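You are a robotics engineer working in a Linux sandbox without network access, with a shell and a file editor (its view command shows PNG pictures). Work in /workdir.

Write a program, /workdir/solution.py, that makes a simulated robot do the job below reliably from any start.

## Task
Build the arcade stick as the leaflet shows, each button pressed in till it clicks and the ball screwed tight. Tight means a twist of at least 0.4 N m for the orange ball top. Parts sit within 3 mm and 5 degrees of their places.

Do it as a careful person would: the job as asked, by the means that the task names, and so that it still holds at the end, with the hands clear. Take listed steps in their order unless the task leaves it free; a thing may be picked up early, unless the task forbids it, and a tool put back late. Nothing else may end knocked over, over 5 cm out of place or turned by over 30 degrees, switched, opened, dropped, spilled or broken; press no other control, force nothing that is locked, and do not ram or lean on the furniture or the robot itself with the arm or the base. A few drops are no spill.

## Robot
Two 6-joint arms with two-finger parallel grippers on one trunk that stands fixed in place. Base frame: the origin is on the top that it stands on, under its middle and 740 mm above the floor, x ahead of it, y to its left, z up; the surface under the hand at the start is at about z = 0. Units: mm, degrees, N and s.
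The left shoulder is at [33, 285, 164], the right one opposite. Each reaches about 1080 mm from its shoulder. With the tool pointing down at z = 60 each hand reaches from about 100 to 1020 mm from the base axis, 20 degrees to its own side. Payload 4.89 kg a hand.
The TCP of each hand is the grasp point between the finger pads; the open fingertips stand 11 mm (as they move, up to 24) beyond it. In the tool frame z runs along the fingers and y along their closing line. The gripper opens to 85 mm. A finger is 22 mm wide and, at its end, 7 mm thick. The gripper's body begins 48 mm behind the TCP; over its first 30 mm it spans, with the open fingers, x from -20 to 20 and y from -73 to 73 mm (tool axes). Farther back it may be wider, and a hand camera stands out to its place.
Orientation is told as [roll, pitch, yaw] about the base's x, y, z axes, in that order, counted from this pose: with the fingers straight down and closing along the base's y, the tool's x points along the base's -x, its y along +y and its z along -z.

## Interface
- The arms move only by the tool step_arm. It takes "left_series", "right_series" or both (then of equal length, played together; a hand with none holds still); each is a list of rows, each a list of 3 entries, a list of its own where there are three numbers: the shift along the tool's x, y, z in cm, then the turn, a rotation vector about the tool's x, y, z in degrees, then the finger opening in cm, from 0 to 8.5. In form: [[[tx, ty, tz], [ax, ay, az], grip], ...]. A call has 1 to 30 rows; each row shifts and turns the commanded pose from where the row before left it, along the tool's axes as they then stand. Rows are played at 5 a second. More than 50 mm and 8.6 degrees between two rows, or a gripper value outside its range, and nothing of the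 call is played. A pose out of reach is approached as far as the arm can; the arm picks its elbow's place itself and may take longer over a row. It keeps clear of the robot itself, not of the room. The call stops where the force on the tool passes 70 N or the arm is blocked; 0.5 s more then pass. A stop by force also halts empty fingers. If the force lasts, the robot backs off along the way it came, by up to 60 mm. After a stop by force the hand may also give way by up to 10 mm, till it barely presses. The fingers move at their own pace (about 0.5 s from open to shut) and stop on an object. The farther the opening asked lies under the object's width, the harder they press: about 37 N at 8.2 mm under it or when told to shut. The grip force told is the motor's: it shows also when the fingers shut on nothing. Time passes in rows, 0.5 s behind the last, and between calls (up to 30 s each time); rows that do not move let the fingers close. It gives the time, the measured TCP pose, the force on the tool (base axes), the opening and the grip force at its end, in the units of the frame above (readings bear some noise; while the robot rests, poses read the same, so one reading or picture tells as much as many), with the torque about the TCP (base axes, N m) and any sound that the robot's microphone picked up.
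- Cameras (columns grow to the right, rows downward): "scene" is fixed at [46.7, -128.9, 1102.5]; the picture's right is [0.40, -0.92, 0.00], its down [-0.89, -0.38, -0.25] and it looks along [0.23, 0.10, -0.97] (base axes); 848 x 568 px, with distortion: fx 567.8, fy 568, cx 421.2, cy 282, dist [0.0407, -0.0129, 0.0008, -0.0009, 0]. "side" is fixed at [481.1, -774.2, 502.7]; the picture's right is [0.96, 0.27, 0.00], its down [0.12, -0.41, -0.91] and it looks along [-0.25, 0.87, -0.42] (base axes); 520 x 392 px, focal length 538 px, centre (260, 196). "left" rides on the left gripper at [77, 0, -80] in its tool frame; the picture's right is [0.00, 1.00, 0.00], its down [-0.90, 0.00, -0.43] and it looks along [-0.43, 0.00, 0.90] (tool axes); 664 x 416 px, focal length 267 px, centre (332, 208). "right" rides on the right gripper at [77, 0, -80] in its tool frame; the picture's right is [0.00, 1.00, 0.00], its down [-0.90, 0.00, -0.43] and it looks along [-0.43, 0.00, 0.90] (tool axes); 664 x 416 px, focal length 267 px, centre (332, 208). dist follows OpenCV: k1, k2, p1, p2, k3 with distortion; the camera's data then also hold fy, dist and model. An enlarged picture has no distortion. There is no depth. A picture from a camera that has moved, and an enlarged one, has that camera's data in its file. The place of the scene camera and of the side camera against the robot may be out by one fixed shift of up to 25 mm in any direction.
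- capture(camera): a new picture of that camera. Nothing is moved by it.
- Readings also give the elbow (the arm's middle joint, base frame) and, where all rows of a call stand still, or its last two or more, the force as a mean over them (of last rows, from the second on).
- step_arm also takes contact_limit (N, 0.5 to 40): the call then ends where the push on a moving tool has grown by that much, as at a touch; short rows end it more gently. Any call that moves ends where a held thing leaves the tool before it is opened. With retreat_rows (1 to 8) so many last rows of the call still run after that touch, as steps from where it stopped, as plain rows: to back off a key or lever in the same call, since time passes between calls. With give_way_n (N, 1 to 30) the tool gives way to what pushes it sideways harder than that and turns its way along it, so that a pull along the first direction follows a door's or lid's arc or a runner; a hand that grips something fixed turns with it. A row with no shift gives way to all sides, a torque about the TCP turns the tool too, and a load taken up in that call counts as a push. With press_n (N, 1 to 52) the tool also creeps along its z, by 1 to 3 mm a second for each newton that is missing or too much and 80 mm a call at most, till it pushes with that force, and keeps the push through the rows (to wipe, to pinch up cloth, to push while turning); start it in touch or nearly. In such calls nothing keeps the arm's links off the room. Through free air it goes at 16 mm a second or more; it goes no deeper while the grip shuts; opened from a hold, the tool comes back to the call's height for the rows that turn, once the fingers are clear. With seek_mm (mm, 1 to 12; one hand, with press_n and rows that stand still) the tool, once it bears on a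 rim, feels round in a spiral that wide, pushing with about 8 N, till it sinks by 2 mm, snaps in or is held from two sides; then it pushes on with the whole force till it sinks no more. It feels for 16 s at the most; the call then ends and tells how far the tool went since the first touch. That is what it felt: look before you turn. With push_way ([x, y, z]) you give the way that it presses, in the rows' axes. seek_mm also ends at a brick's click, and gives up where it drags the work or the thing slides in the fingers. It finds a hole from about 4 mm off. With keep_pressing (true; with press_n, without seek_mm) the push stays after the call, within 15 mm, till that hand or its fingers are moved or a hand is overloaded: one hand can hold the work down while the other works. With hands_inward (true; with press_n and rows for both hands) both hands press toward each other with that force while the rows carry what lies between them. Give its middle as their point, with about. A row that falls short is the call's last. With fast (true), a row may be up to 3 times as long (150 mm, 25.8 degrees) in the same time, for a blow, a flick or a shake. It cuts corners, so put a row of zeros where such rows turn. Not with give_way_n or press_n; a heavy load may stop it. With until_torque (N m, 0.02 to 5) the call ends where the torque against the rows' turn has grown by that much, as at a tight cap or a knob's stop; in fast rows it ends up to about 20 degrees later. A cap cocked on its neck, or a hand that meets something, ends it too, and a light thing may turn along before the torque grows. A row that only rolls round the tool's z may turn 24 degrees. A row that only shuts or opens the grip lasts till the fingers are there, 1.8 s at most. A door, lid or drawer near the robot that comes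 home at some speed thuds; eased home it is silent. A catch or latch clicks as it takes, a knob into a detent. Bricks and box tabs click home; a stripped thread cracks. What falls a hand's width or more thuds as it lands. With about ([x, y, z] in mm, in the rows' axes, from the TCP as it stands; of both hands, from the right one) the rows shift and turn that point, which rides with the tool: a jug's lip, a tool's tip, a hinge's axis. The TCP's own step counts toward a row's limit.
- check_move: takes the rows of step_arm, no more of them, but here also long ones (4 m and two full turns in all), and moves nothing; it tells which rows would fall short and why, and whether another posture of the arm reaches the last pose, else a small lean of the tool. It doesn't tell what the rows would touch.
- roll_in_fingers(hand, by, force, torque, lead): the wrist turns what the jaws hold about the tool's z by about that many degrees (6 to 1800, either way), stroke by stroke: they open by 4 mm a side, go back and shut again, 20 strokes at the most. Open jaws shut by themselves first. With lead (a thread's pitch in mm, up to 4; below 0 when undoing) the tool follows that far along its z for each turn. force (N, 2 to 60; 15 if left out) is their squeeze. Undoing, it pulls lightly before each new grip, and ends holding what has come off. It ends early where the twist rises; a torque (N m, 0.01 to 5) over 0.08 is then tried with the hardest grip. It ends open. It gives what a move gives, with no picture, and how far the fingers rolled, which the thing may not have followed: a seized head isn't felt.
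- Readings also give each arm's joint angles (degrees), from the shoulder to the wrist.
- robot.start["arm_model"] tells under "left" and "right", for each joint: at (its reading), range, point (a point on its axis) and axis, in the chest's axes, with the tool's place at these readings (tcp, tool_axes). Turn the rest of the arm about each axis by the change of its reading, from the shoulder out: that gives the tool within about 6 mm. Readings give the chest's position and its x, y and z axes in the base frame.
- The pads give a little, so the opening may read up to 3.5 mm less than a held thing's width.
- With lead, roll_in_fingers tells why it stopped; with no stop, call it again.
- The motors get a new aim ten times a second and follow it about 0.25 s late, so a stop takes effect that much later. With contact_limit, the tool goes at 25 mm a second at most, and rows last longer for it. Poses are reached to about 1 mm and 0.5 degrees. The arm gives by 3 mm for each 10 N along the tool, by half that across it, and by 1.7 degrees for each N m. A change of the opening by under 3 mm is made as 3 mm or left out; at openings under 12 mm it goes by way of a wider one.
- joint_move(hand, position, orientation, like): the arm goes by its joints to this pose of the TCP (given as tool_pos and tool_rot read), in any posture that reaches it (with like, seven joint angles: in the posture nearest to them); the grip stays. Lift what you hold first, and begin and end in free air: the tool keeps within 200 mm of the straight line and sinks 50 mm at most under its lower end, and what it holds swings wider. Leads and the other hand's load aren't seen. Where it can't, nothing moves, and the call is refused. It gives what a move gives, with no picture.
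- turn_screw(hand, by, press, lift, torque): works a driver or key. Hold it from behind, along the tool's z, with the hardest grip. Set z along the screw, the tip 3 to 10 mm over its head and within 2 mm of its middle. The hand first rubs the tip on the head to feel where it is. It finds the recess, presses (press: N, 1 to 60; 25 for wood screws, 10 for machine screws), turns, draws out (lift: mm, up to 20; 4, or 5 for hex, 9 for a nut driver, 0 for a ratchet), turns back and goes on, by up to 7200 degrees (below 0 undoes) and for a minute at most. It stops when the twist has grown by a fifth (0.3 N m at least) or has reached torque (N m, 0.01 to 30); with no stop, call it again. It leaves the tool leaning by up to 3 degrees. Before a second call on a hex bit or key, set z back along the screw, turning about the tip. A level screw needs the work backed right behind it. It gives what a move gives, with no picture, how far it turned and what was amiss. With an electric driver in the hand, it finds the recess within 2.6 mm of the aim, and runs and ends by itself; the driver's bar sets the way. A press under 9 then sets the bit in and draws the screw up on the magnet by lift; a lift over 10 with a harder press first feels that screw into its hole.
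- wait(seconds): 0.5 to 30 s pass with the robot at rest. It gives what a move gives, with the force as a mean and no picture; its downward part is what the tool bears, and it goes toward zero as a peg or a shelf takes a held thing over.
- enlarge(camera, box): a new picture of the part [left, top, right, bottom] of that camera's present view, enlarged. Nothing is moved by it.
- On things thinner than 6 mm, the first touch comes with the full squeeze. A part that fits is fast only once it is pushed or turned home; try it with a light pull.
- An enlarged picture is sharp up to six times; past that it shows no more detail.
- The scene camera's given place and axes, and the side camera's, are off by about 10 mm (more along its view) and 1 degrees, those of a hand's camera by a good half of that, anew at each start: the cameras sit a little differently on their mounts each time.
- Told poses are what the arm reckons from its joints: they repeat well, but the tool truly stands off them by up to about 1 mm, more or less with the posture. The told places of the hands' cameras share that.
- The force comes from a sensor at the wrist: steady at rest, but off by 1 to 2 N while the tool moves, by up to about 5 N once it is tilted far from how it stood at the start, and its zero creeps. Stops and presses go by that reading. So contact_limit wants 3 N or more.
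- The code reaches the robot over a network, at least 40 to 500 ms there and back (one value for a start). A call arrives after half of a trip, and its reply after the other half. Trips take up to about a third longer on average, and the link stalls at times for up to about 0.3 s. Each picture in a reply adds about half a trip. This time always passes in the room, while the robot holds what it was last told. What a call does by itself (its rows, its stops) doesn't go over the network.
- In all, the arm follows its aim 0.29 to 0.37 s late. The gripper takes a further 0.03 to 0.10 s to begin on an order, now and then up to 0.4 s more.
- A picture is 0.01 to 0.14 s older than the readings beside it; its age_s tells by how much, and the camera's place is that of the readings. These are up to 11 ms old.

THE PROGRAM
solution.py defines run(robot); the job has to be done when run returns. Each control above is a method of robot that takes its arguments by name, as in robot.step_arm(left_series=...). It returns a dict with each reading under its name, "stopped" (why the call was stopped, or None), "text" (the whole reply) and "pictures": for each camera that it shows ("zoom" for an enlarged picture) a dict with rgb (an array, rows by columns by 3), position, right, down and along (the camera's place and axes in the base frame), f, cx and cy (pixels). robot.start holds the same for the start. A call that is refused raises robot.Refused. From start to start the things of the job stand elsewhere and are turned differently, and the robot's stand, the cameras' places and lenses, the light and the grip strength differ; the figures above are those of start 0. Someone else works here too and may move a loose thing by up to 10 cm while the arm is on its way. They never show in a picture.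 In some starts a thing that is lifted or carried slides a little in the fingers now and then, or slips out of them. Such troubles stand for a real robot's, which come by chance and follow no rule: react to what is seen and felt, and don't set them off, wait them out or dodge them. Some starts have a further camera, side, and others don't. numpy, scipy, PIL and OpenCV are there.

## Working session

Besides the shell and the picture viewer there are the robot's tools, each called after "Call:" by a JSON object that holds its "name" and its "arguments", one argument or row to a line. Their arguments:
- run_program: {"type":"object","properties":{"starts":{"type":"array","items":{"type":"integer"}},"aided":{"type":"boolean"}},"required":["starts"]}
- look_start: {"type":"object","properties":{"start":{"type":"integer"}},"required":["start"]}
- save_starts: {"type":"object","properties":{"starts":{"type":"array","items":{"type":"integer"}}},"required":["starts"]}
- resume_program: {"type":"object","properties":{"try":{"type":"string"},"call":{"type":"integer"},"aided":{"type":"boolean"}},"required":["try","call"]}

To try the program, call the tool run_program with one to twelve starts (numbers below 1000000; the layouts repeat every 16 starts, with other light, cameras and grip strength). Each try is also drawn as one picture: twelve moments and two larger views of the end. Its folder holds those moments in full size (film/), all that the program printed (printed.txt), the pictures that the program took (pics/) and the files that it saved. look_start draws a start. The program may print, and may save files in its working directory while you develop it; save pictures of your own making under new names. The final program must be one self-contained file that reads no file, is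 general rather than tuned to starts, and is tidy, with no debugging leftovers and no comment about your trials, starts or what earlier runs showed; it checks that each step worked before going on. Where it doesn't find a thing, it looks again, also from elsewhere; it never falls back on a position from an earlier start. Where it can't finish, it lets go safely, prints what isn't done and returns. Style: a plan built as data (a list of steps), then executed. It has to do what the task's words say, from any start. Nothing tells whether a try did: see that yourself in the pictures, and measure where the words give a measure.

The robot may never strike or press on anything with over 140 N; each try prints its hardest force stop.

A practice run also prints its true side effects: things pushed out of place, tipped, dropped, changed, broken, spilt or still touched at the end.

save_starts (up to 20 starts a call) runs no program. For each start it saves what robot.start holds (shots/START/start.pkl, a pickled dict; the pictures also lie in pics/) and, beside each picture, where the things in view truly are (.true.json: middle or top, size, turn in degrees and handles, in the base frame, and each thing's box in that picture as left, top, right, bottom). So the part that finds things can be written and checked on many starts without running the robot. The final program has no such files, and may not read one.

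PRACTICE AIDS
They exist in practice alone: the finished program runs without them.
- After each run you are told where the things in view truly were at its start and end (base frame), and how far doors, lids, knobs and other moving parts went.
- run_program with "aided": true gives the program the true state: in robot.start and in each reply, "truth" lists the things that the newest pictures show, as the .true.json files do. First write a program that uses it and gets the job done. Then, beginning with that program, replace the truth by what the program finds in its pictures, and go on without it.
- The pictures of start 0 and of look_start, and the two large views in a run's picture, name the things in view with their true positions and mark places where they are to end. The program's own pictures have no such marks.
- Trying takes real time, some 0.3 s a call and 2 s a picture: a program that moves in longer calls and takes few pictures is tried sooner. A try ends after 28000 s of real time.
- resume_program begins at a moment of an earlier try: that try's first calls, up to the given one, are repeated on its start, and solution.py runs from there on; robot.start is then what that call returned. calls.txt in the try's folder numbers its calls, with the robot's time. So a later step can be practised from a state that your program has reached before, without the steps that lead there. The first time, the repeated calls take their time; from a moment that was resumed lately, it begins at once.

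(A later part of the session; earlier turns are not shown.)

```bash
cd /workdir && ls -la . src dev && cat build.sh && cat src/00_head.py src/10_geometry.py src/20_view.py
```

```text
.:
total 84
drwxr-xr-x  9 agent agent  4096 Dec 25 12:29 .
drwxr-xr-x 22 root  root   4096 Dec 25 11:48 ..
drwxr-xr-x  2 agent agent  4096 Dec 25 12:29 __pycache__
-rwxr-xr-x  1 agent agent    80 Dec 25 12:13 build.sh
drwxr-xr-x  2 agent agent  4096 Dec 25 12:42 dev
-rw-r--r--  1 agent agent   626 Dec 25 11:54 mont.py
drwxr-xr-x  2 agent agent  4096 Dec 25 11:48 pics
-rwxr-xr-x  1 agent agent    98 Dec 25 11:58 pr.sh
drwxr-xr-x 22 agent agent  4096 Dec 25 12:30 runs
drwxr-xr-x 26 agent agent  4096 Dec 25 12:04 shots
-rw-r--r--  1 agent agent   556 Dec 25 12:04 show_truth.py
-rw-r--r--  1 agent agent 23285 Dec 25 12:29 solution.py
drwxr-xr-x  2 agent agent  4096 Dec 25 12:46 src
drwxr-xr-x  3 agent agent  4096 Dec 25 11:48 start0
-rwxr-xr-x  1 agent agent   538 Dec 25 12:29 sum.sh

dev:
total 60
drwxr-xr-x 2 agent agent 4096 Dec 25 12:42 .
drwxr-xr-x 9 agent agent 4096 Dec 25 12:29 ..
-rw-r--r-- 1 agent agent 6465 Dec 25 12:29 aided.py
-rw-r--r-- 1 agent agent 2801 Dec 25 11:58 base.py
-rw-r--r-- 1 agent agent  985 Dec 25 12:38 data.py
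-rw-r--r-- 1 agent agent 1117 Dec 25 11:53 e1.py
-rw-r--r-- 1 agent agent 1145 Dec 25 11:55 e2.py
-rw-r--r-- 1 agent agent 1135 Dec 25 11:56 e3.py
-rw-r--r-- 1 agent agent  968 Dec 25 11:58 e4.py
-rw-r--r-- 1 agent agent  919 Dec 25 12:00 e5.py
-rw-r--r-- 1 agent agent  860 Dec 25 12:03 e6.py
-rw-r--r-- 1 agent agent 1898 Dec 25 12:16 fake.py
-rw-r--r-- 1 agent agent 1827 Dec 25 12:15 hook.py
-rw-r--r-- 1 agent agent 2180 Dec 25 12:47 off.py

src:
total 60
drwxr-xr-x 2 agent agent 4096 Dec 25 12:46 .
drwxr-xr-x 9 agent agent 4096 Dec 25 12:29 ..
-rw-r--r-- 1 agent agent  861 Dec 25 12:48 00_head.py
-rw-r--r-- 1 agent agent 2630 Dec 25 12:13 10_geometry.py
-rw-r--r-- 1 agent agent 8291 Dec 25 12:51 20_view.py
-rw-r--r-- 1 agent agent 4858 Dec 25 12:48 25_case.py
-rw-r--r-- 1 agent agent 6168 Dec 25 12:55 30_parts.py
-rw-r--r-- 1 agent agent 6966 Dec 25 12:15 40_arm.py
-rw-r--r-- 1 agent agent 3378 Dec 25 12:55 45_room.py
-rw-r--r-- 1 agent agent 3002 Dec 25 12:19 50_mover.py
cd /workdir; cat src/*.py "$@" > solution.py; python3 -m py_compile solution.py
"""Build the arcade stick as its leaflet shows."""
from dataclasses import dataclass, field, replace
from itertools import product

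import cv2
import numpy as np
from scipy import ndimage
from scipy.spatial.transform import Rotation

# The robot (mm).
UPPER_ARM, FOREARM, WRIST_OFFSET, WRIST_LENGTH, TOOL_LENGTH = 425.0, 392.0, 127.0, 100.0, 242.0
MAX_ROWS = 30


# The case, in its own frame: x points away from the player, y to the lever's side.
CASE_X, CASE_Y, PLATE_EDGE, PLATE, SHAFT_TOP = 80.0, 135.0, 50.8, 52.0, 91.0
LEVER = (-4.0, 82.0)
HOLES = {(3.0, -12.0): 15.0, (-40.0, -12.0): 15.0, (11.0, -53.0): 15.0, (-32.0, -53.0): 15.0,
         (11.0, -94.0): 15.0, (-32.0, -94.0): 15.0, (52.0, 36.0): 12.0}

# A leaflet, in its own frame: from the middle of its foot, x points to its back.
LEAFLET_WIDTH, LEAFLET_HEIGHT, LEAFLET_LEAN = 420.0, 268.0, 0.5


# ---------------------------------------------------------------- geometry
# A pose is [x, y, z, yaw, pitch, roll] of a tool, in mm and degrees.

UP = np.array([0.0, 0.0, 1.0])
FINGERS_DOWN = np.diag([-1.0, 1.0, -1.0])


class Trouble(Exception):
    """A step went wrong in a way that another attempt may mend."""


def unit(v):
    v = np.asarray(v, float)
    return v / np.maximum(np.linalg.norm(v, axis=-1, keepdims=True), 1e-9)


def wrap(angle):
    return (angle + 180.0) % 360.0 - 180.0


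def heading(yaw):
    return np.array([np.cos(np.radians(yaw)), np.sin(np.radians(yaw)), 0.0])


def angle_between(a, b):
    return float(np.degrees(np.arccos(np.clip(unit(a) @ unit(b), -1, 1))))


def turned(rotvec):
    return Rotation.from_rotvec(rotvec, degrees=True).as_matrix()


def axes_of(pose):
    """The tool's axes as the columns of a matrix, for one pose or many."""
    angles = np.asarray(pose, float)[..., 3:]
    return Rotation.from_euler("ZYX", angles, degrees=True).as_matrix() @ FINGERS_DOWN


def pose_with(point, in_tool, yaw, pitch=0.0):
    """The pose that brings a point of the tool frame to a point of the room."""
    pose = np.array([0.0, 0.0, 0.0, yaw, pitch, 0.0])
    pose[:3] = np.asarray(point, float) - axes_of(pose) @ in_tool
    return pose


def raised(pose, by):
    return pose + [0, 0, by, 0, 0, 0]


def at_height(pose, z):
    return raised(pose, z - pose[2])


def between(a, b, mm, degrees):
    """Poses from a (left out) to b, no more than these steps apart."""
    count = max(np.linalg.norm(b[:3] - a[:3]) / mm, np.abs(b[3:] - a[3:]).sum() / degrees, 1)
    return np.linspace(a, b, int(np.ceil(count)) + 1)[1:]


def along(poses, mm, degrees):
    return np.vstack([between(a, b, mm, degrees) for a, b in zip(poses, poses[1:])])


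def box_distance(points, low, high):
    out = np.maximum(np.asarray(low) - points, points - np.asarray(high))
    return np.linalg.norm(np.maximum(out, 0), axis=-1) + np.minimum(out.max(axis=-1), 0)


def rod_distance(points, a, b, radius):
    a, way = np.asarray(a, float), np.subtract(b, a)
    share = np.clip((points - a) @ way / (way @ way), 0, 1)
    return np.linalg.norm(points - a - share[..., None] * way, axis=-1) - radius


@dataclass
class Placed:
    """A frame that stands on the table, turned about the vertical."""
    x: float
    y: float
    yaw: float
    z: float = 0.0

    def to_room(self, points):
        return np.asarray(points, float) @ turned(UP * self.yaw).T + [self.x, self.y, self.z]

    def to_own(self, points):
        return (np.asarray(points, float) - [self.x, self.y, self.z]) @ turned(UP * self.yaw)


# ---------------------------------------------------------------- pictures

class Camera:
    """What is learnt about one hand's camera: how it sits on its mount, and how it shows the table's wood."""

    def __init__(self):
        self.mount = np.zeros(6)
        self.calibrated = False
        self.wood = None


class View:
    """One picture of a hand's camera, with the hand's pose at the time."""

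    def __init__(self, picture, camera, pose, opening):
        self.camera, self.pose, self.opening = camera, pose, opening
        self.focal, self.centre = picture["f"], np.array([picture["cx"], picture["cy"]]) - 0.5
        self.told_place = np.array(picture["position"], float)
        self.told_axes = np.column_stack([picture["right"], picture["down"], picture["along"]])
        self.rgb = np.asarray(picture["rgb"], np.float32)
        self.free = self.beside_fingers()
        red, green, blue = cv2.split(np.log(cv2.GaussianBlur(self.rgb, (0, 0), 0.9) + 6))
        self.tones = np.dstack([red - green, blue - green, np.maximum(np.maximum(red, green), blue)])
        if camera.wood is None:
            warm = self.free & (np.abs(self.tones - (0.2, -0.38, 5.0)) < (0.14, 0.19, 0.7)).all(axis=2)
            camera.wood = np.median(self.tones[warm], axis=0) if warm.any() else np.array([0.2, -0.36, 5.0])
        self.tones -= camera.wood.astype(np.float32)
        wood = self.free & (np.hypot(self.tones[..., 0], self.tones[..., 1]) < 0.1)
        if wood.mean() > 0.03:
            self.tones[..., 2] -= np.median(self.tones[..., 2][wood])

    def stance(self, mount=None):
        """The camera's place, and its axes as columns."""
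        mount = self.camera.mount if mount is None else mount
        return self.told_place + self.told_axes @ mount[:3], self.told_axes @ turned(mount[3:])

    def project(self, points, mount=None):
        place, axes = self.stance(mount)
        own = (np.asarray(points, float) - place) @ axes
        return self.centre + self.focal * own[..., :2] / np.maximum(own[..., 2:], 1.0)

    def scale(self, points):
        """Pixels to the millimetre at these points."""
        place, axes = self.stance()
        return self.focal / np.maximum((np.asarray(points, float) - place) @ axes[:, 2], 1.0)

    def onto(self, pixels, z):
        """Where the rays through the pixels meet the level z."""
        place, axes = self.stance()
        flat = (np.asarray(pixels, float) - self.centre) / self.focal
        rays = flat @ axes[:, :2].T + axes[:, 2]
        return place + rays * (z - place[2]) / np.minimum(rays[..., 2:], -0.05)

    def beside_fingers(self):
        """Which pixels the hand's own fingers leave free."""
        free = np.ones(self.rgb.shape[:2], np.uint8)
        tip, pad = tip_reach(self.opening), self.opening / 2
        slack = 1.0 if self.camera.calibrated else 4.0
        pieces = ([(12, pad, pad + 8.5, tip), (12, pad, pad + 9, tip - 50)],
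                  [(8, pad + 4, pad + 12, tip - 12), (8, pad + 4, pad + 19, tip - 45)],
                  [(14, pad + 4, pad + 24, tip - 45), (19, pad / 2, pad / 2 + 50, -58)])
        for side, piece in product((1, -1), pieces):
            corners = [(i * (x + slack), side * y, z + slack) for x, inner, outer, z in piece
                       for i in (1, -1) for y in (inner - slack, outer + slack)]
            pixels = self.project(self.pose[:3] + np.array(corners) @ axes_of(self.pose).T)
            cv2.fillConvexPoly(free, cv2.convexHull(np.round(pixels).astype(np.int32)), 0)
        return free > 0

    @staticmethod
    def sample(image, pixels):
        at = np.asarray(pixels, np.float32)
        grid = at.reshape(at.shape[0], -1, 2)
        values = cv2.remap(np.asarray(image, np.float32), grid, None, cv2.INTER_LINEAR)
        return values.reshape(at.shape[:-1] + image.shape[2:])

    def shows(self, pixels):
        return self.sample(self.free, pixels) > 0.99

    def mask(self, colour):
        """The pixels of a colour."""
        return self.free & COLOURS[colour](*np.moveaxis(self.tones, 2, 0))

    def edges(self, pixels, normals, reach, contrasts):
        """How far along each normal, within reach pixels, the clearest edge lies, and how clear it is.

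        Each of the contrasts is a way in which the tones may change across the edge, going outward.
        """
        step = max(0.5, reach / 24)
        offsets = np.arange(-np.ceil(reach / step) - 2, np.ceil(reach / step) + 3) * step
        line = pixels[:, None] + offsets[:, None] * normals[:, None]
        tones = self.sample(self.tones, line) @ np.transpose(contrasts)
        seen = ndimage.minimum_filter1d(self.shows(line), 5, axis=1)[:, 2:-2]
        slope = (tones[:, 4:] + tones[:, 3:-1] - tones[:, 1:-3] - tones[:, :-4]).max(axis=2) / 2 * seen
        best = (slope * np.exp(-0.5 * (offsets[2:-2] / reach) ** 2)).argmax(axis=1)
        across = offsets[best + 2, None] + np.linspace(-3, 3, 13)
        colours = self.sample(self.rgb, pixels[:, None] + across[..., None] * normals[:, None])
        colours = colours - colours[:, :1]
        gone = (colours * colours[:, -1:]).sum(axis=2) / np.maximum((colours[:, -1:] ** 2).sum(axis=2), 1.0)
        return across[:, -1] + 0.25 - 0.5 * np.clip(gone, 0, 1).sum(axis=1), slope[np.arange(len(best)), best]


# Colours as tests on redness, blueness and brightness, all as logarithms against the table's wood.
COLOURS = {
    "wood": lambda red, blue, bright: (np.abs(red - 0.015) < 0.075) & (np.abs(blue + 0.02) < 0.13) & (bright > -1.2),
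    "plate": lambda red, blue, bright: (red < -0.16) & (blue > 0.2) & (blue < 0.68) & (np.abs(bright + 1) < 0.75),
    "red": lambda red, blue, bright: (red > 0.38) & (blue > -0.13),
    "orange": lambda red, blue, bright: (red > 0.3) & (blue < -0.15),
    "yellow": lambda red, blue, bright: (red < 0.25) & (blue < -0.28),
    "blue": lambda red, blue, bright: (red < -0.33) & (blue > 0.64),
    "white": lambda red, blue, bright: (np.abs(red + 0.15) < 0.08) & (np.abs(blue - 0.25) < 0.11) & (bright > -0.75),
    "black": lambda red, blue, bright: bright < -0.9,
}
# How those three change from a part of a colour to what lies around it.
CONTRASTS = {"red": ((-1, 0, 0),), "orange": ((-1, 0.3, 0),), "yellow": ((0, 1, 0),), "blue": ((0.7, -0.7, 0),),
             "white": ((1.2, -1.2, 0), (-0.7, 0.7, -0.5)), "black": ((0.3, -0.3, 0.6),)}


def fit_edges(views, contour, place, start, loose, contrasts, reaches):
    """Fit a model to the edges in the views.

    contour(values, view) gives the model's points that show as an edge, with their normals in the picture;
    place(values, view, points) gives their pixels and the pixels to the millimetre. The values are held to
    their start within about loose. Gives the values, and the share of the contour that lies on an edge.
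    """
    values = start = np.asarray(start, float)
    for reach in reaches:
        marks = []
        for view in views:
            points, normals = contour(values, view)
            pixels, scale = place(values, view, points)
            seen = view.shows(pixels)
            if seen.sum() >= 8:
                offsets, clear = view.edges(pixels[seen], normals[seen], max(reach * scale, 2.5), contrasts)
                marks.append((view, points[seen], normals[seen], pixels[seen] + offsets[:, None] * normals[seen],
                              max(scale, 2.0), clear > 0.03))
        if not marks:
            return start, 0.0

        def apart(trial):
            return np.concatenate([((place(trial, view, points)[0] - edge) * normals).sum(axis=1) / scale
                                   for view, points, normals, edge, scale, _ in marks])

        clear = np.concatenate([mark[-1] for mark in marks])
        for _ in range(3):
            now = apart(values)
            slopes = np.column_stack([apart(values + nudge) - now for nudge in 0.02 * np.eye(len(start))]) / 0.02
            trust = clear / (1 + (now / (0.25 * reach)) ** 2) / (0.5 * reach) ** 2
            values = values - np.linalg.solve(slopes.T @ (trust[:, None] * slopes) + np.diag(np.power(loose, -2.0)),
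                                              slopes.T @ (trust * now) + (values - start) / np.square(loose))
    return values, float(np.mean(clear & (np.abs(apart(values)) < 0.45)))
```

```bash
cd /workdir && cat src/25_case.py src/30_parts.py
```

```text
# ---------------------------------------------------------------- the case and the leaflets

CELL = 3.0
GRID = np.stack(np.meshgrid(np.arange(-90, 750, CELL), np.arange(-720, 720, CELL), indexing="ij"), axis=-1)
CASE_CONTRASTS = ((0.7, -0.7, 0.4), (0.0, 0.0, -0.3))


def from_above(views, colour, z):
    """For each cell of the grid at level z: the share of the views that show the colour there, and their count."""
    points = np.dstack([GRID, np.full(GRID.shape[:2], z)])
    hits, count = np.zeros((2, *GRID.shape[:2]))
    for view in views:
        pixels = view.project(points)
        seen = view.shows(pixels) & (np.linalg.norm(points - view.stance()[0], axis=2) < 1.7 * view.stance()[0][2])
        hits += seen * view.sample(view.mask(colour), pixels)
        count += seen
    return hits / np.maximum(count, 1), count


def matches(layers, pattern, radius, yaws):
    """How well a pattern fits the layers at each cell, at its best yaw, and that yaw."""
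    span = np.arange(-(radius // CELL), radius // CELL + 1) * CELL
    cells = np.stack(np.meshgrid(span, span, [0.0], indexing="ij"), axis=-1)[:, :, 0]
    best, best_yaw = np.full(GRID.shape[:2], -np.inf), np.zeros(GRID.shape[:2])
    for yaw in yaws:
        x, y, _ = np.moveaxis(Placed(0, 0, yaw).to_own(cells), -1, 0)
        score = sum(cv2.filter2D(np.float32(layer), -1, np.float32(weights), borderType=cv2.BORDER_CONSTANT)
                    for layer, weights in zip(layers, pattern(x, y)))
        best_yaw[score > best] = yaw
        best = np.maximum(best, score)
    return best, best_yaw


def share(mask):
    return mask / mask.sum()


def spot_case(views):
    """Roughly where the case stands: a dark oblong with its holes, or None."""
    def pattern(x, y):
        out = np.maximum(np.abs(x) - CASE_X, np.abs(y) - CASE_Y)
        holes = sum(share(np.hypot(x - u, y - v) < radius - 2) - share(np.hypot(x + u, y + v) < radius - 2)
                    for (u, v), radius in HOLES.items())
        return [0.5 * share(out < 0) + 0.5 * share((out < 0) & (out > -15)) - share((out > 0) & (out < 15))
                - 0.05 * holes]

    score, yaw = matches([from_above(views, "plate", PLATE)[0]], pattern, 180, range(-180, 180, 3))
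    best = np.unravel_index(score.argmax(), score.shape)
    return Placed(*GRID[best], yaw[best]) if score[best] > 0.5 else None


def spot_leaflets(views):
    """Where leaflets stand: by the long straight foot where paper meets the table."""
    def pattern(x, y):
        side = np.abs(y) - LEAFLET_WIDTH / 2
        front, back = share((side < 0) & (x < 0) & (x > -12)), share((side < 0) & (x > 0) & (x < 12))
        ends = share((side > 0) & (side < 30) & (np.abs(x) < 9))
        return [0.5 * front - back + 0.15 * ends, 0.5 * back - front - 0.15 * ends]

    layers = [from_above(views, colour, 0.0)[0] for colour in ("wood", "white")]
    score, yaw = matches(layers, pattern, 250, np.arange(-30, 31, 1.5))
    leaflets = []
    while score.max() > 0.3:
        best = np.unravel_index(score.argmax(), score.shape)
        leaflets.append(Placed(*GRID[best], yaw[best]))
        score[np.abs(GRID[..., 1] - GRID[best][1]) < 0.9 * LEAFLET_WIDTH] = 0
    return leaflets


def case_edges(case, view):
    """Points on the plate's outline, with their normals in the picture; a thin strip of wall would blur an edge."""
    eye, half = case.to_own(view.stance()[0]), (CASE_X, CASE_Y)
    points, ways = [np.zeros((0, 3))], [np.zeros((0, 3))]
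    for axis, sign in product((0, 1), (1, -1)):
        if not -3 < sign * eye[axis] - half[axis] < 25:
            way = np.cross(UP, sign * np.eye(3)[axis])
            run = np.arange(4 - half[1 - axis], half[1 - axis] - 3, 3)[:, None]
            points.append(sign * half[axis] * np.eye(3)[axis] + PLATE_EDGE * UP + run * way)
            ways.append(np.tile(way, (len(run), 1)))
    points, ways = np.vstack(points), np.vstack(ways)
    run = unit(view.project(case.to_room(points + ways)) - view.project(case.to_room(points)))
    return points, run[:, ::-1] * (-1, 1)


def fit_case(views, case, reaches, camera=None):
    """The case's exact place and how well it fits; with a camera, that camera's mount is fitted along."""
    def place(values, view, points):
        points = Placed(*values[:3]).to_room(points)
        return view.project(points, values[3:] if camera else None), float(np.median(view.scale(points)))

    def contour(values, view):
        return case_edges(Placed(*values[:3]), view)

    start, loose = [case.x, case.y, case.yaw], [10, 10, 5]
    if camera:
        start, loose = [*start, *camera.mount], [*loose, 5, 5, 10, 0.7, 0.7, 0.7]
    values, fit = fit_edges(views, contour, place, start, loose, CASE_CONTRASTS, reaches)
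    if camera and fit > 0.6:
        camera.mount, camera.calibrated = values[3:], True
    return Placed(*values[:3]), fit


# ---------------------------------------------------------------- the parts

@dataclass(frozen=True)
class Kind:
    """A kind of part: a round thing made of convex pieces, each a run of (radius, height over its middle)."""
    name: str
    colour: str
    pieces: tuple

    @property
    def rings(self):
        return np.vstack(self.pieces)

    @property
    def width(self):
        return 2 * self.rings[:, 0].max()

    @property
    def area(self):
        """About how large its outline is, seen at a slant."""
        return 0.7 * self.width * (self.width + 0.45 * np.ptp(self.rings[:, 1]))

    def extent(self, axis, way):
        """How far the part reaches from its middle along a direction."""
        lean = np.clip(axis @ way, -1, 1)
        return float((self.rings @ (np.sqrt(1 - lean ** 2), lean)).max())


def button(name, colour, radius):
    body = ((radius - 2.6, -14.8), (radius - 1.7, -13.6), (radius - 1.7, 7))
    flange = ((radius, 7), (radius, 9.3), (radius - 3, 10.5))
    cap = ((radius - 4.5, 10), (radius - 4.5, 13.3), (radius - 6, 14.3), (radius / 3, 15))
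    return Kind(name, colour, (body, flange, cap))


BALL_RADIUS, BALL_FLAT = 17.5, 15.5
RED, YELLOW, BLUE = (button(colour + " button", colour, 16.5) for colour in ("red", "yellow", "blue"))
WHITE = button("white button", "white", 13.5)
SLEEVE = Kind("sleeve", "black", (((6, -15), (6, 15)),))
WASHER = Kind("washer", "white", (((19, -1), (19, 1)),))
BALL = Kind("ball top", "orange", (tuple((BALL_RADIUS * np.cos(angle), BALL_RADIUS * np.sin(angle)) for angle in
                                         np.linspace(-np.arcsin(BALL_FLAT / BALL_RADIUS), np.pi / 2, 20)),))
SPOKES = np.array([heading(angle)[:2] for angle in range(0, 360, 6)])


@dataclass
class Part:
    """A part as it was seen: its middle, the way its top points, and how well that fits the pictures."""
    kind: Kind
    middle: np.ndarray
    axis: np.ndarray = field(default_factory=UP.copy)
    fit: float = 0.0

    @property
    def axes(self):
        side = unit(np.cross(self.axis, np.eye(3)[np.abs(self.axis).argmin()]))
        return np.column_stack([side, np.cross(self.axis, side), self.axis])

    @property
    def bottom(self):
        return self.middle[2] - self.kind.extent(self.axis, -UP)

    def hulls(self, view, axes=None):
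        """For each piece, the corners of its outline in a view: in the part's own frame, and in pixels."""
        for piece in self.kind.pieces:
            own = np.vstack([np.column_stack([radius * SPOKES, np.full(len(SPOKES), z)]) for radius, z in piece])
            pixels = np.float32(view.project(self.middle + own @ (self.axes if axes is None else axes).T))
            corners = cv2.convexHull(pixels, returnPoints=False)[:, 0]
            yield own[corners], pixels[corners]

    def outline(self, view, axes):
        """Points all round the part's outline in a view, in its own frame, and their normals in the picture."""
        hulls, points, normals = list(self.hulls(view, axes)), [], []
        step = max(0.8 * view.scale(self.middle), 1.0)
        for own, pixels in hulls:
            own, pixels = np.vstack([own, own[:1]]), np.vstack([pixels, pixels[:1]])
            way = np.concatenate([[0], np.cumsum(np.linalg.norm(np.diff(pixels, axis=0), axis=1))])
            stops = np.arange(0, way[-1], step)
            own, pixels = (np.column_stack([np.interp(stops, way, c) for c in a.T]) for a in (own, pixels))
            run = unit(np.roll(pixels, -1, axis=0) - np.roll(pixels, 1, axis=0))
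            bare = [sum(cv2.pointPolygonTest(hull, tuple(pixel), True) > -step / 2 for _, hull in hulls) < 2
                    for pixel in pixels]
            points.append(own[bare])
            normals.append(run[bare, ::-1] * (1, -1))
        return np.vstack(points), np.vstack(normals)

    def shadow(self, view):
        """The pixels that the part covers."""
        covered = np.zeros(view.free.shape, np.uint8)
        for _, pixels in self.hulls(view):
            cv2.fillConvexPoly(covered, np.round(pixels).astype(np.int32), 1)
        return covered > 0

    def fitted(self, views, reaches, shift=(6.0, 6.0, 6.0), lean=0.01):
        """The part as the views show it, free to shift (mm) and to lean (degrees) by about so much."""
        own_axes = self.axes

        def axes(values):
            return own_axes @ turned([*values[3:], 0])

        def contour(values, view):
            return replace(self, middle=values[:3]).outline(view, axes(values))

        def place(values, view, points):
            return view.project(values[:3] + points @ axes(values).T), float(view.scale(values[:3]))

        values, fit = fit_edges(views, contour, place, [*self.middle, 0, 0], [*shift, lean, lean],
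                                CONTRASTS[self.kind.colour], reaches)
        return Part(self.kind, values[:3], axes(values)[:, 2], fit)


def blobs(view, kind):
    """The compact patches of a part's colour: their middle, their pixel count, and how bare it is around them."""
    mask = view.mask(kind.colour)
    scale = view.scale(view.onto(np.array(mask.shape[::-1]) / 2, 20.0))
    if kind.colour == "black":
        size = int(22 * scale) | 1
        bright = np.ascontiguousarray(view.tones[..., 2])
        mask = view.free & (cv2.morphologyEx(bright, cv2.MORPH_BLACKHAT, np.ones((size, size))) > 0.6)
        mask &= bright < -0.5
    size = int(2 * scale) | 1
    mask = cv2.morphologyEx(np.uint8(mask), cv2.MORPH_OPEN, np.ones((max(size, 3),) * 2))
    for contour in cv2.findContours(mask, cv2.RETR_EXTERNAL, cv2.CHAIN_APPROX_NONE)[0]:
        moments, radius = cv2.moments(contour), cv2.minEnclosingCircle(contour)[1]
        area = moments["m00"] + len(contour) / 2
        if moments["m00"] > 8 and area > 0.3 * np.pi * radius ** 2:
            middle = np.array([moments["m10"], moments["m01"]]) / moments["m00"]
            ring = middle + (radius + 2 + 4 * scale) * SPOKES
            seen = view.shows(ring)
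            red, _, bright = view.sample(view.tones, ring).T
            if seen.mean() > 0.6:
                yield middle, area, float(np.mean(((red > -0.07) & (bright > -1.3))[seen]))
```

```bash
cd /workdir && cat src/40_arm.py src/45_room.py src/50_mover.py
```

```text
# ---------------------------------------------------------------- the arms

def tip_reach(opening):
    """How far the fingertips stand beyond the TCP."""
    return np.sqrt(57.15 ** 2 - (opening / 2 - 5.4) ** 2) - 32.9


def hand_balls(opening):
    """Balls (x, y, z, radius in the tool frame) that fill out the gripper and its camera."""
    tip, pad = tip_reach(opening), opening / 2
    finger = [(7.5, pad + 3.5, tip - 3.5, 4), (7.5, pad + 3.5, tip - 11, 4.5), (4, pad + 7, tip - 21, 8),
              (4, pad + 8, tip - 33, 9), (11, pad + 8, tip - 46, 9), (6, pad + 24, tip - 51, 9),
              (4, pad / 2 + 42, -48, 12), (4, 58, -72, 14), (0, 22, -68, 21)]
    body = [(0, 0, -100, 40), (0, 0, -128, 41), (0, 0, -160, 43), (0, 0, -195, 46),
            (82, 0, -92, 28), (52, 0, -112, 15)]
    return np.array([(x * i, y * j, z, r) for x, y, z, r in finger for i in (1, -1) for j in (1, -1)] + body)


class Arm:
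    """One arm: its readings, its shape in any pose, and its plain moves."""

    def __init__(self, robot, hand):
        self.robot, self.hand = robot, hand
        self.side = 1 if hand == "left" else -1
        model = robot.start["arm_model"][hand]
        joints = np.array(model["point"]) + robot.start["chest position"]
        self.base = joints[0]
        self.opening = robot.start[hand + "_opening"]
        self.asked_opening = min(self.opening, 85.0)
        self.load = None
        self.pose = np.zeros(6)
        self.read(robot.start)
        view, tool = robot.start["pictures"][hand], axes_of(self.pose)
        self.lens = view["f"], view["cx"], view["cy"], view["rgb"].shape[1], view["rgb"].shape[0]
        self.told_camera = tool.T @ (view["position"] - self.pose[:3])
        self.mount = np.zeros(6)
        self.wood = None
        self.calibrated = False
        self.park = np.array([self.base[0] + 60, self.base[1] - self.side * 300, 690, -self.side * 10, 0, 0.0])

    def read(self, reply):
        roll, pitch, yaw = reply[self.hand + "_tool_rot"]
        self.pose = self.unwound(np.array([*reply[self.hand + "_tool_pos"], yaw, pitch, roll]))
        self.opening = reply[self.hand + "_opening"]
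        self.force = np.array(reply.get(self.hand + "_mean force") or reply[self.hand + "_wrist_force"])
        self.torque = np.array(reply[self.hand + "_wrist_torque"])
        return reply

    def plane(self, wrist):
        """The angle of the vertical plane in which the arm folds to bring its wrist there."""
        way = wrist[..., :2] - self.base[:2]
        offset = np.arcsin(np.minimum(WRIST_OFFSET / np.linalg.norm(way, axis=-1), 1))
        return np.arctan2(way[..., 1], way[..., 0]) + self.side * offset

    def unwound(self, pose):
        """The same pose, with its yaw as the last joint can reach it."""
        ahead = np.degrees(self.plane(pose[:3] - TOOL_LENGTH * axes_of(pose)[:, 2]))
        return np.array([*pose[:3], ahead + wrap(pose[3] - ahead), *pose[4:]])

    def shape(self, poses, opening, load=None):
        """Balls (x, y, z, radius) of hand, wrist, forearm and upper arm, and which poses are in reach."""
        tool = axes_of(poses)
        wrist = poses[:, :3] - TOOL_LENGTH * tool[:, :, 2]
        plane = self.plane(wrist)
        ahead = np.stack([np.cos(plane), np.sin(plane), 0 * plane], axis=1)
        inward = self.side * np.cross(ahead, UP)
        bend = self.side * np.cross(inward, tool[:, :, 2])
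        knee = wrist - WRIST_LENGTH * unit(bend)
        span = knee - WRIST_OFFSET * inward - self.base
        out, rise = (span * ahead).sum(axis=1), span[:, 2]
        length = np.hypot(out, rise)
        lean = np.arctan2(out, rise) - np.arccos(
            np.clip((UPPER_ARM ** 2 + length ** 2 - FOREARM ** 2) / (2 * UPPER_ARM * length), -1, 1))
        upper = UPPER_ARM * (np.sin(lean)[:, None] * ahead + np.cos(lean)[:, None] * UP)
        twist = np.degrees(np.arctan2((tool[:, :, 1] * bend).sum(axis=1), -(tool[:, :, 0] * bend).sum(axis=1)))
        in_reach = ((length > 140) & (length < UPPER_ARM + FOREARM - 5) & (np.abs(twist) < 168)
                    & (np.abs(poses[:, 3] - np.degrees(plane)) < 200) & (np.linalg.norm(bend, axis=1) > 0.45)
                    & (np.linalg.norm(wrist[:, :2] - self.base[:2], axis=1) > WRIST_OFFSET + 25))

        def chain(a, b, radius, count):
            points = np.linspace(a, b, count, axis=1)
            return np.concatenate([points, np.full((*points.shape[:2], 1), radius)], axis=2)

        own = hand_balls(opening) if load is None else np.vstack([hand_balls(opening), load])
        hand = np.concatenate([poses[:, None, :3] + own[:, :3] @ tool.transpose(0, 2, 1),
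                               np.tile(own[:, 3:], (len(poses), 1, 1))], axis=2)
        base, shoulder = np.tile(self.base, (len(poses), 1)), self.base + 145 * inward
        wrists = [chain(wrist, knee, 62, 2), chain(knee - 60 * inward, knee - 120 * inward, 60, 2)]
        forearm = chain(base + upper, base + span, 50, 9)
        trunk = [chain(base * [1, 1, 0], base, 75, 4), chain(base, shoulder, 68, 3),
                 chain(shoulder, shoulder + upper, 56, 8), chain(shoulder + upper, base + upper, 66, 3)]
        return hand, np.concatenate(wrists, axis=1), forearm, np.concatenate(trunk, axis=1), in_reach

    def rows(self, poses, opening):
        rows, last = [], self.pose
        for pose in poses:
            tool = axes_of(last)
            turn = Rotation.from_matrix(tool.T @ axes_of(pose)).as_rotvec(degrees=True)
            rows.append([(tool.T @ (pose[:3] - last[:3]) / 10).tolist(), turn.tolist(), opening / 10])
            last = pose
        return rows

    def play(self, rows, **options):
        return self.read(self.robot.step_arm(**{self.hand + "_series": rows}, **options))

    def can_reach(self, poses):
        """The robot's own word on whether it can follow these poses and keep clear of itself."""
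        for mm, degrees in ((50, 25), (100, 45), (200, 90)):
            rows = self.rows(along([self.pose, *poses], mm, degrees), self.asked_opening)
            if len(rows) <= MAX_ROWS:
                break
        try:
            return "fall short" not in self.robot.check_move(**{self.hand + "_series": rows})["text"]
        except self.robot.Refused:
            return False

    def move(self, *poses, mm=35, **options):
        """Go through the poses in straight lines; the last reply tells whether something stopped it."""
        rows = self.rows(along([self.pose, *poses], mm, 8), self.asked_opening)
        for first in range(0, len(rows), MAX_ROWS):
            reply = self.play(rows[first:first + MAX_ROWS], **options)
            if reply["stopped"]:
                break
        return reply

    def hold_still(self, rows=1, **options):
        return self.play([[[0, 0, 0], [0, 0, 0], self.asked_opening / 10]] * rows, **options)

    def grip(self, opening):
        self.asked_opening = float(np.clip(opening, 0, 85))
        return self.hold_still()


# ---------------------------------------------------------------- the room

class Room:
    """What is known to stand where, and how far a point is from it."""

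    def __init__(self, bases):
        self.bases = bases
        self.case = None
        self.leaflets = None
        self.fitted = []
        self.left_wall, self.far_wall = max(base[1] for base in bases) + 115, 690.0

    def distance(self, points):
        x, y, z = np.moveaxis(points, -1, 0)
        gaps = [self.left_wall - y, self.far_wall - x,
                box_distance(points, (-105, -28, 0), (72, 28, 104)),
                rod_distance(points, (0, 0, 0), (0, 0, 20), 56),
                rod_distance(points, (0, 0, 100), (-150, 0, 780), 26),
                box_distance(points, (-200, -75, 750), (-50, 75, 900))]
        if self.leaflets is None:
            return np.min(gaps + [np.maximum(z - LEAFLET_HEIGHT, 300 - x), z - SHAFT_TOP], axis=0)
        for leaflet in self.leaflets:
            back, side, _ = np.moveaxis(leaflet.to_own(points), -1, 0)
            face = (LEAFLET_LEAN * z - back) / np.hypot(1, LEAFLET_LEAN)
            out = np.stack([np.maximum(face, z - LEAFLET_HEIGHT), np.abs(side) - LEAFLET_WIDTH / 2])
            gaps.append(np.linalg.norm(np.maximum(out, 0), axis=0) + np.minimum(out.max(axis=0), 0))
        own = self.case.to_own(points)
        gaps.append(box_distance(own, (-CASE_X, -CASE_Y, 0), (CASE_X, CASE_Y, PLATE)))
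        gaps.append(rod_distance(own, (*LEVER, PLATE), (*LEVER, SHAFT_TOP - 6), 6))
        return np.min(gaps, axis=0)

    def ground(self, point):
        """The height of what lies under a point: the case's plate or the table."""
        return PLATE if (np.abs(self.case.to_own(point)[:2]) < (CASE_X, CASE_Y)).all() else 0.0

    def in_sight(self, eye, point):
        """Whether nothing known stands between the two."""
        ray = np.linspace(eye, point, 40)
        feet = [rod_distance(ray, base * (1, 1, 0), base, 78) for base in self.bases]
        return min(self.distance(ray).min(), np.min(feet)) > -5

    def sightings(self, kind, views):
        """Where a loose part of this kind seems to be, the likeliest place first."""
        found = []
        for view in views:
            for pixel, area, bare in blobs(view, kind):
                point = view.onto(pixel, PLATE + 12)
                if self.ground(point) == 0:
                    point = view.onto(pixel, 18.0)
                elif any(np.hypot(*(self.case.to_own(point)[:2] - seat)) < 15 for other, seat in self.fitted
                         if other.colour == kind.colour):
                    continue
                eye = view.stance()[0]
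                size = area / view.scale(point) ** 2 * (unit(point - eye) @ view.stance()[1][:, 2])
                odd = abs(np.log(size / kind.area))
                if (odd < 0.9 and point[0] > -70 and (bare > 0.5 or self.ground(point))
                        and angle_between(eye - point, UP) < 58 and self.in_sight(eye, point)):
                    away = np.hypot(point[0] - self.case.x, point[1] - self.case.y)
                    found.append((odd + 1 - bare + away / 600, point))
        places = []
        for _, point in sorted(found, key=lambda item: item[0]):
            if all(np.linalg.norm(point - other) > 25 for other in places):
                places.append(point)
        return places


class Mover:
    """Picks poses and routes that keep both arms clear of the room and of each other."""

    MARGIN = 14.0

    def __init__(self, robot, room):
        self.room = room
        self.arms = [Arm(robot, "right"), Arm(robot, "left")]
        self.active = self.arms[0]

    def other(self, arm):
        return self.arms[1 - self.arms.index(arm)]

    def gaps(self, arm, poses, opening=None, load=None, parked=True):
        """The room to spare in each pose; with parked, once the other arm is out of the way."""
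        if opening is None:
            opening, load = arm.opening, arm.load
        hand, wrists, forearm, trunk, in_reach = arm.shape(np.atleast_2d(poses), opening, load)
        moving = np.concatenate([hand, wrists, forearm, trunk[:, 7:]], axis=1)
        other = self.other(arm)
        fixed = other.shape((other.park if parked else other.pose)[None], other.opening)
        height = moving[..., 2] - moving[..., 3] + np.where(moving[..., 3] < 20, 12, 0)
        gaps = [(self.room.distance(moving[..., :3]) - moving[..., 3]).min(axis=1), height.min(axis=1),
                ball_gap(moving, np.concatenate(fixed[:4], axis=1)),
                ball_gap(hand, forearm), ball_gap(np.concatenate([hand, wrists[:, :1]], axis=1), trunk)]
        return np.where(in_reach, np.min(gaps, axis=0), -1000.0)

    def routes(self, arm, goal):
        start = arm.pose
        low = max(start[2], goal[2])
        for z in [low] + [z for z in (150, 220, 330, 420) if z > low]:
            if z < 450:
                yield [at_height(start, z), at_height(goal, z), goal]
        yield [goal]
        first, last = (at_height(pose, max(pose[2], 160)) for pose in (start, goal))
        hubs = [np.array([x, y, z, (start[3] + goal[3]) / 2, 0, 0]) for x in (250, 350, 450, 550)
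                for y in range(-300, 301, 100) for z in (170, 340, 480, 620)]
        for hub in sorted(hubs, key=lambda h: np.linalg.norm(h - first) + np.linalg.norm(h - last)):
            yield [first, hub, last, goal]

    def route(self, arm, goal):
        need = min(self.MARGIN, self.gaps(arm, [arm.pose, goal], parked=False).min() - 1)
        if need < -100:
            return None
        for route in self.routes(arm, goal):
            gaps = self.gaps(arm, along([arm.pose, *route], 15, 6), parked=False)
            if gaps.min() >= max(need, -15) and arm.can_reach(route):
                return route
        return None

    def take_turn(self, arm):
        """Park the other arm, so that this one has the table to itself."""
        other = self.other(arm)
        if np.linalg.norm(other.pose[:3] - other.park[:3]) > 20:
            self.go(other, other.park)
        self.active = arm

    def go(self, arm, goal):
        route = self.route(arm, goal)
        if route is None:
            raise Trouble(f"the {arm.hand} arm has no clear way")
        reply = arm.move(*route)
        if reply["stopped"]:
            raise Trouble(f"the {arm.hand} arm was stopped on its way")
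```

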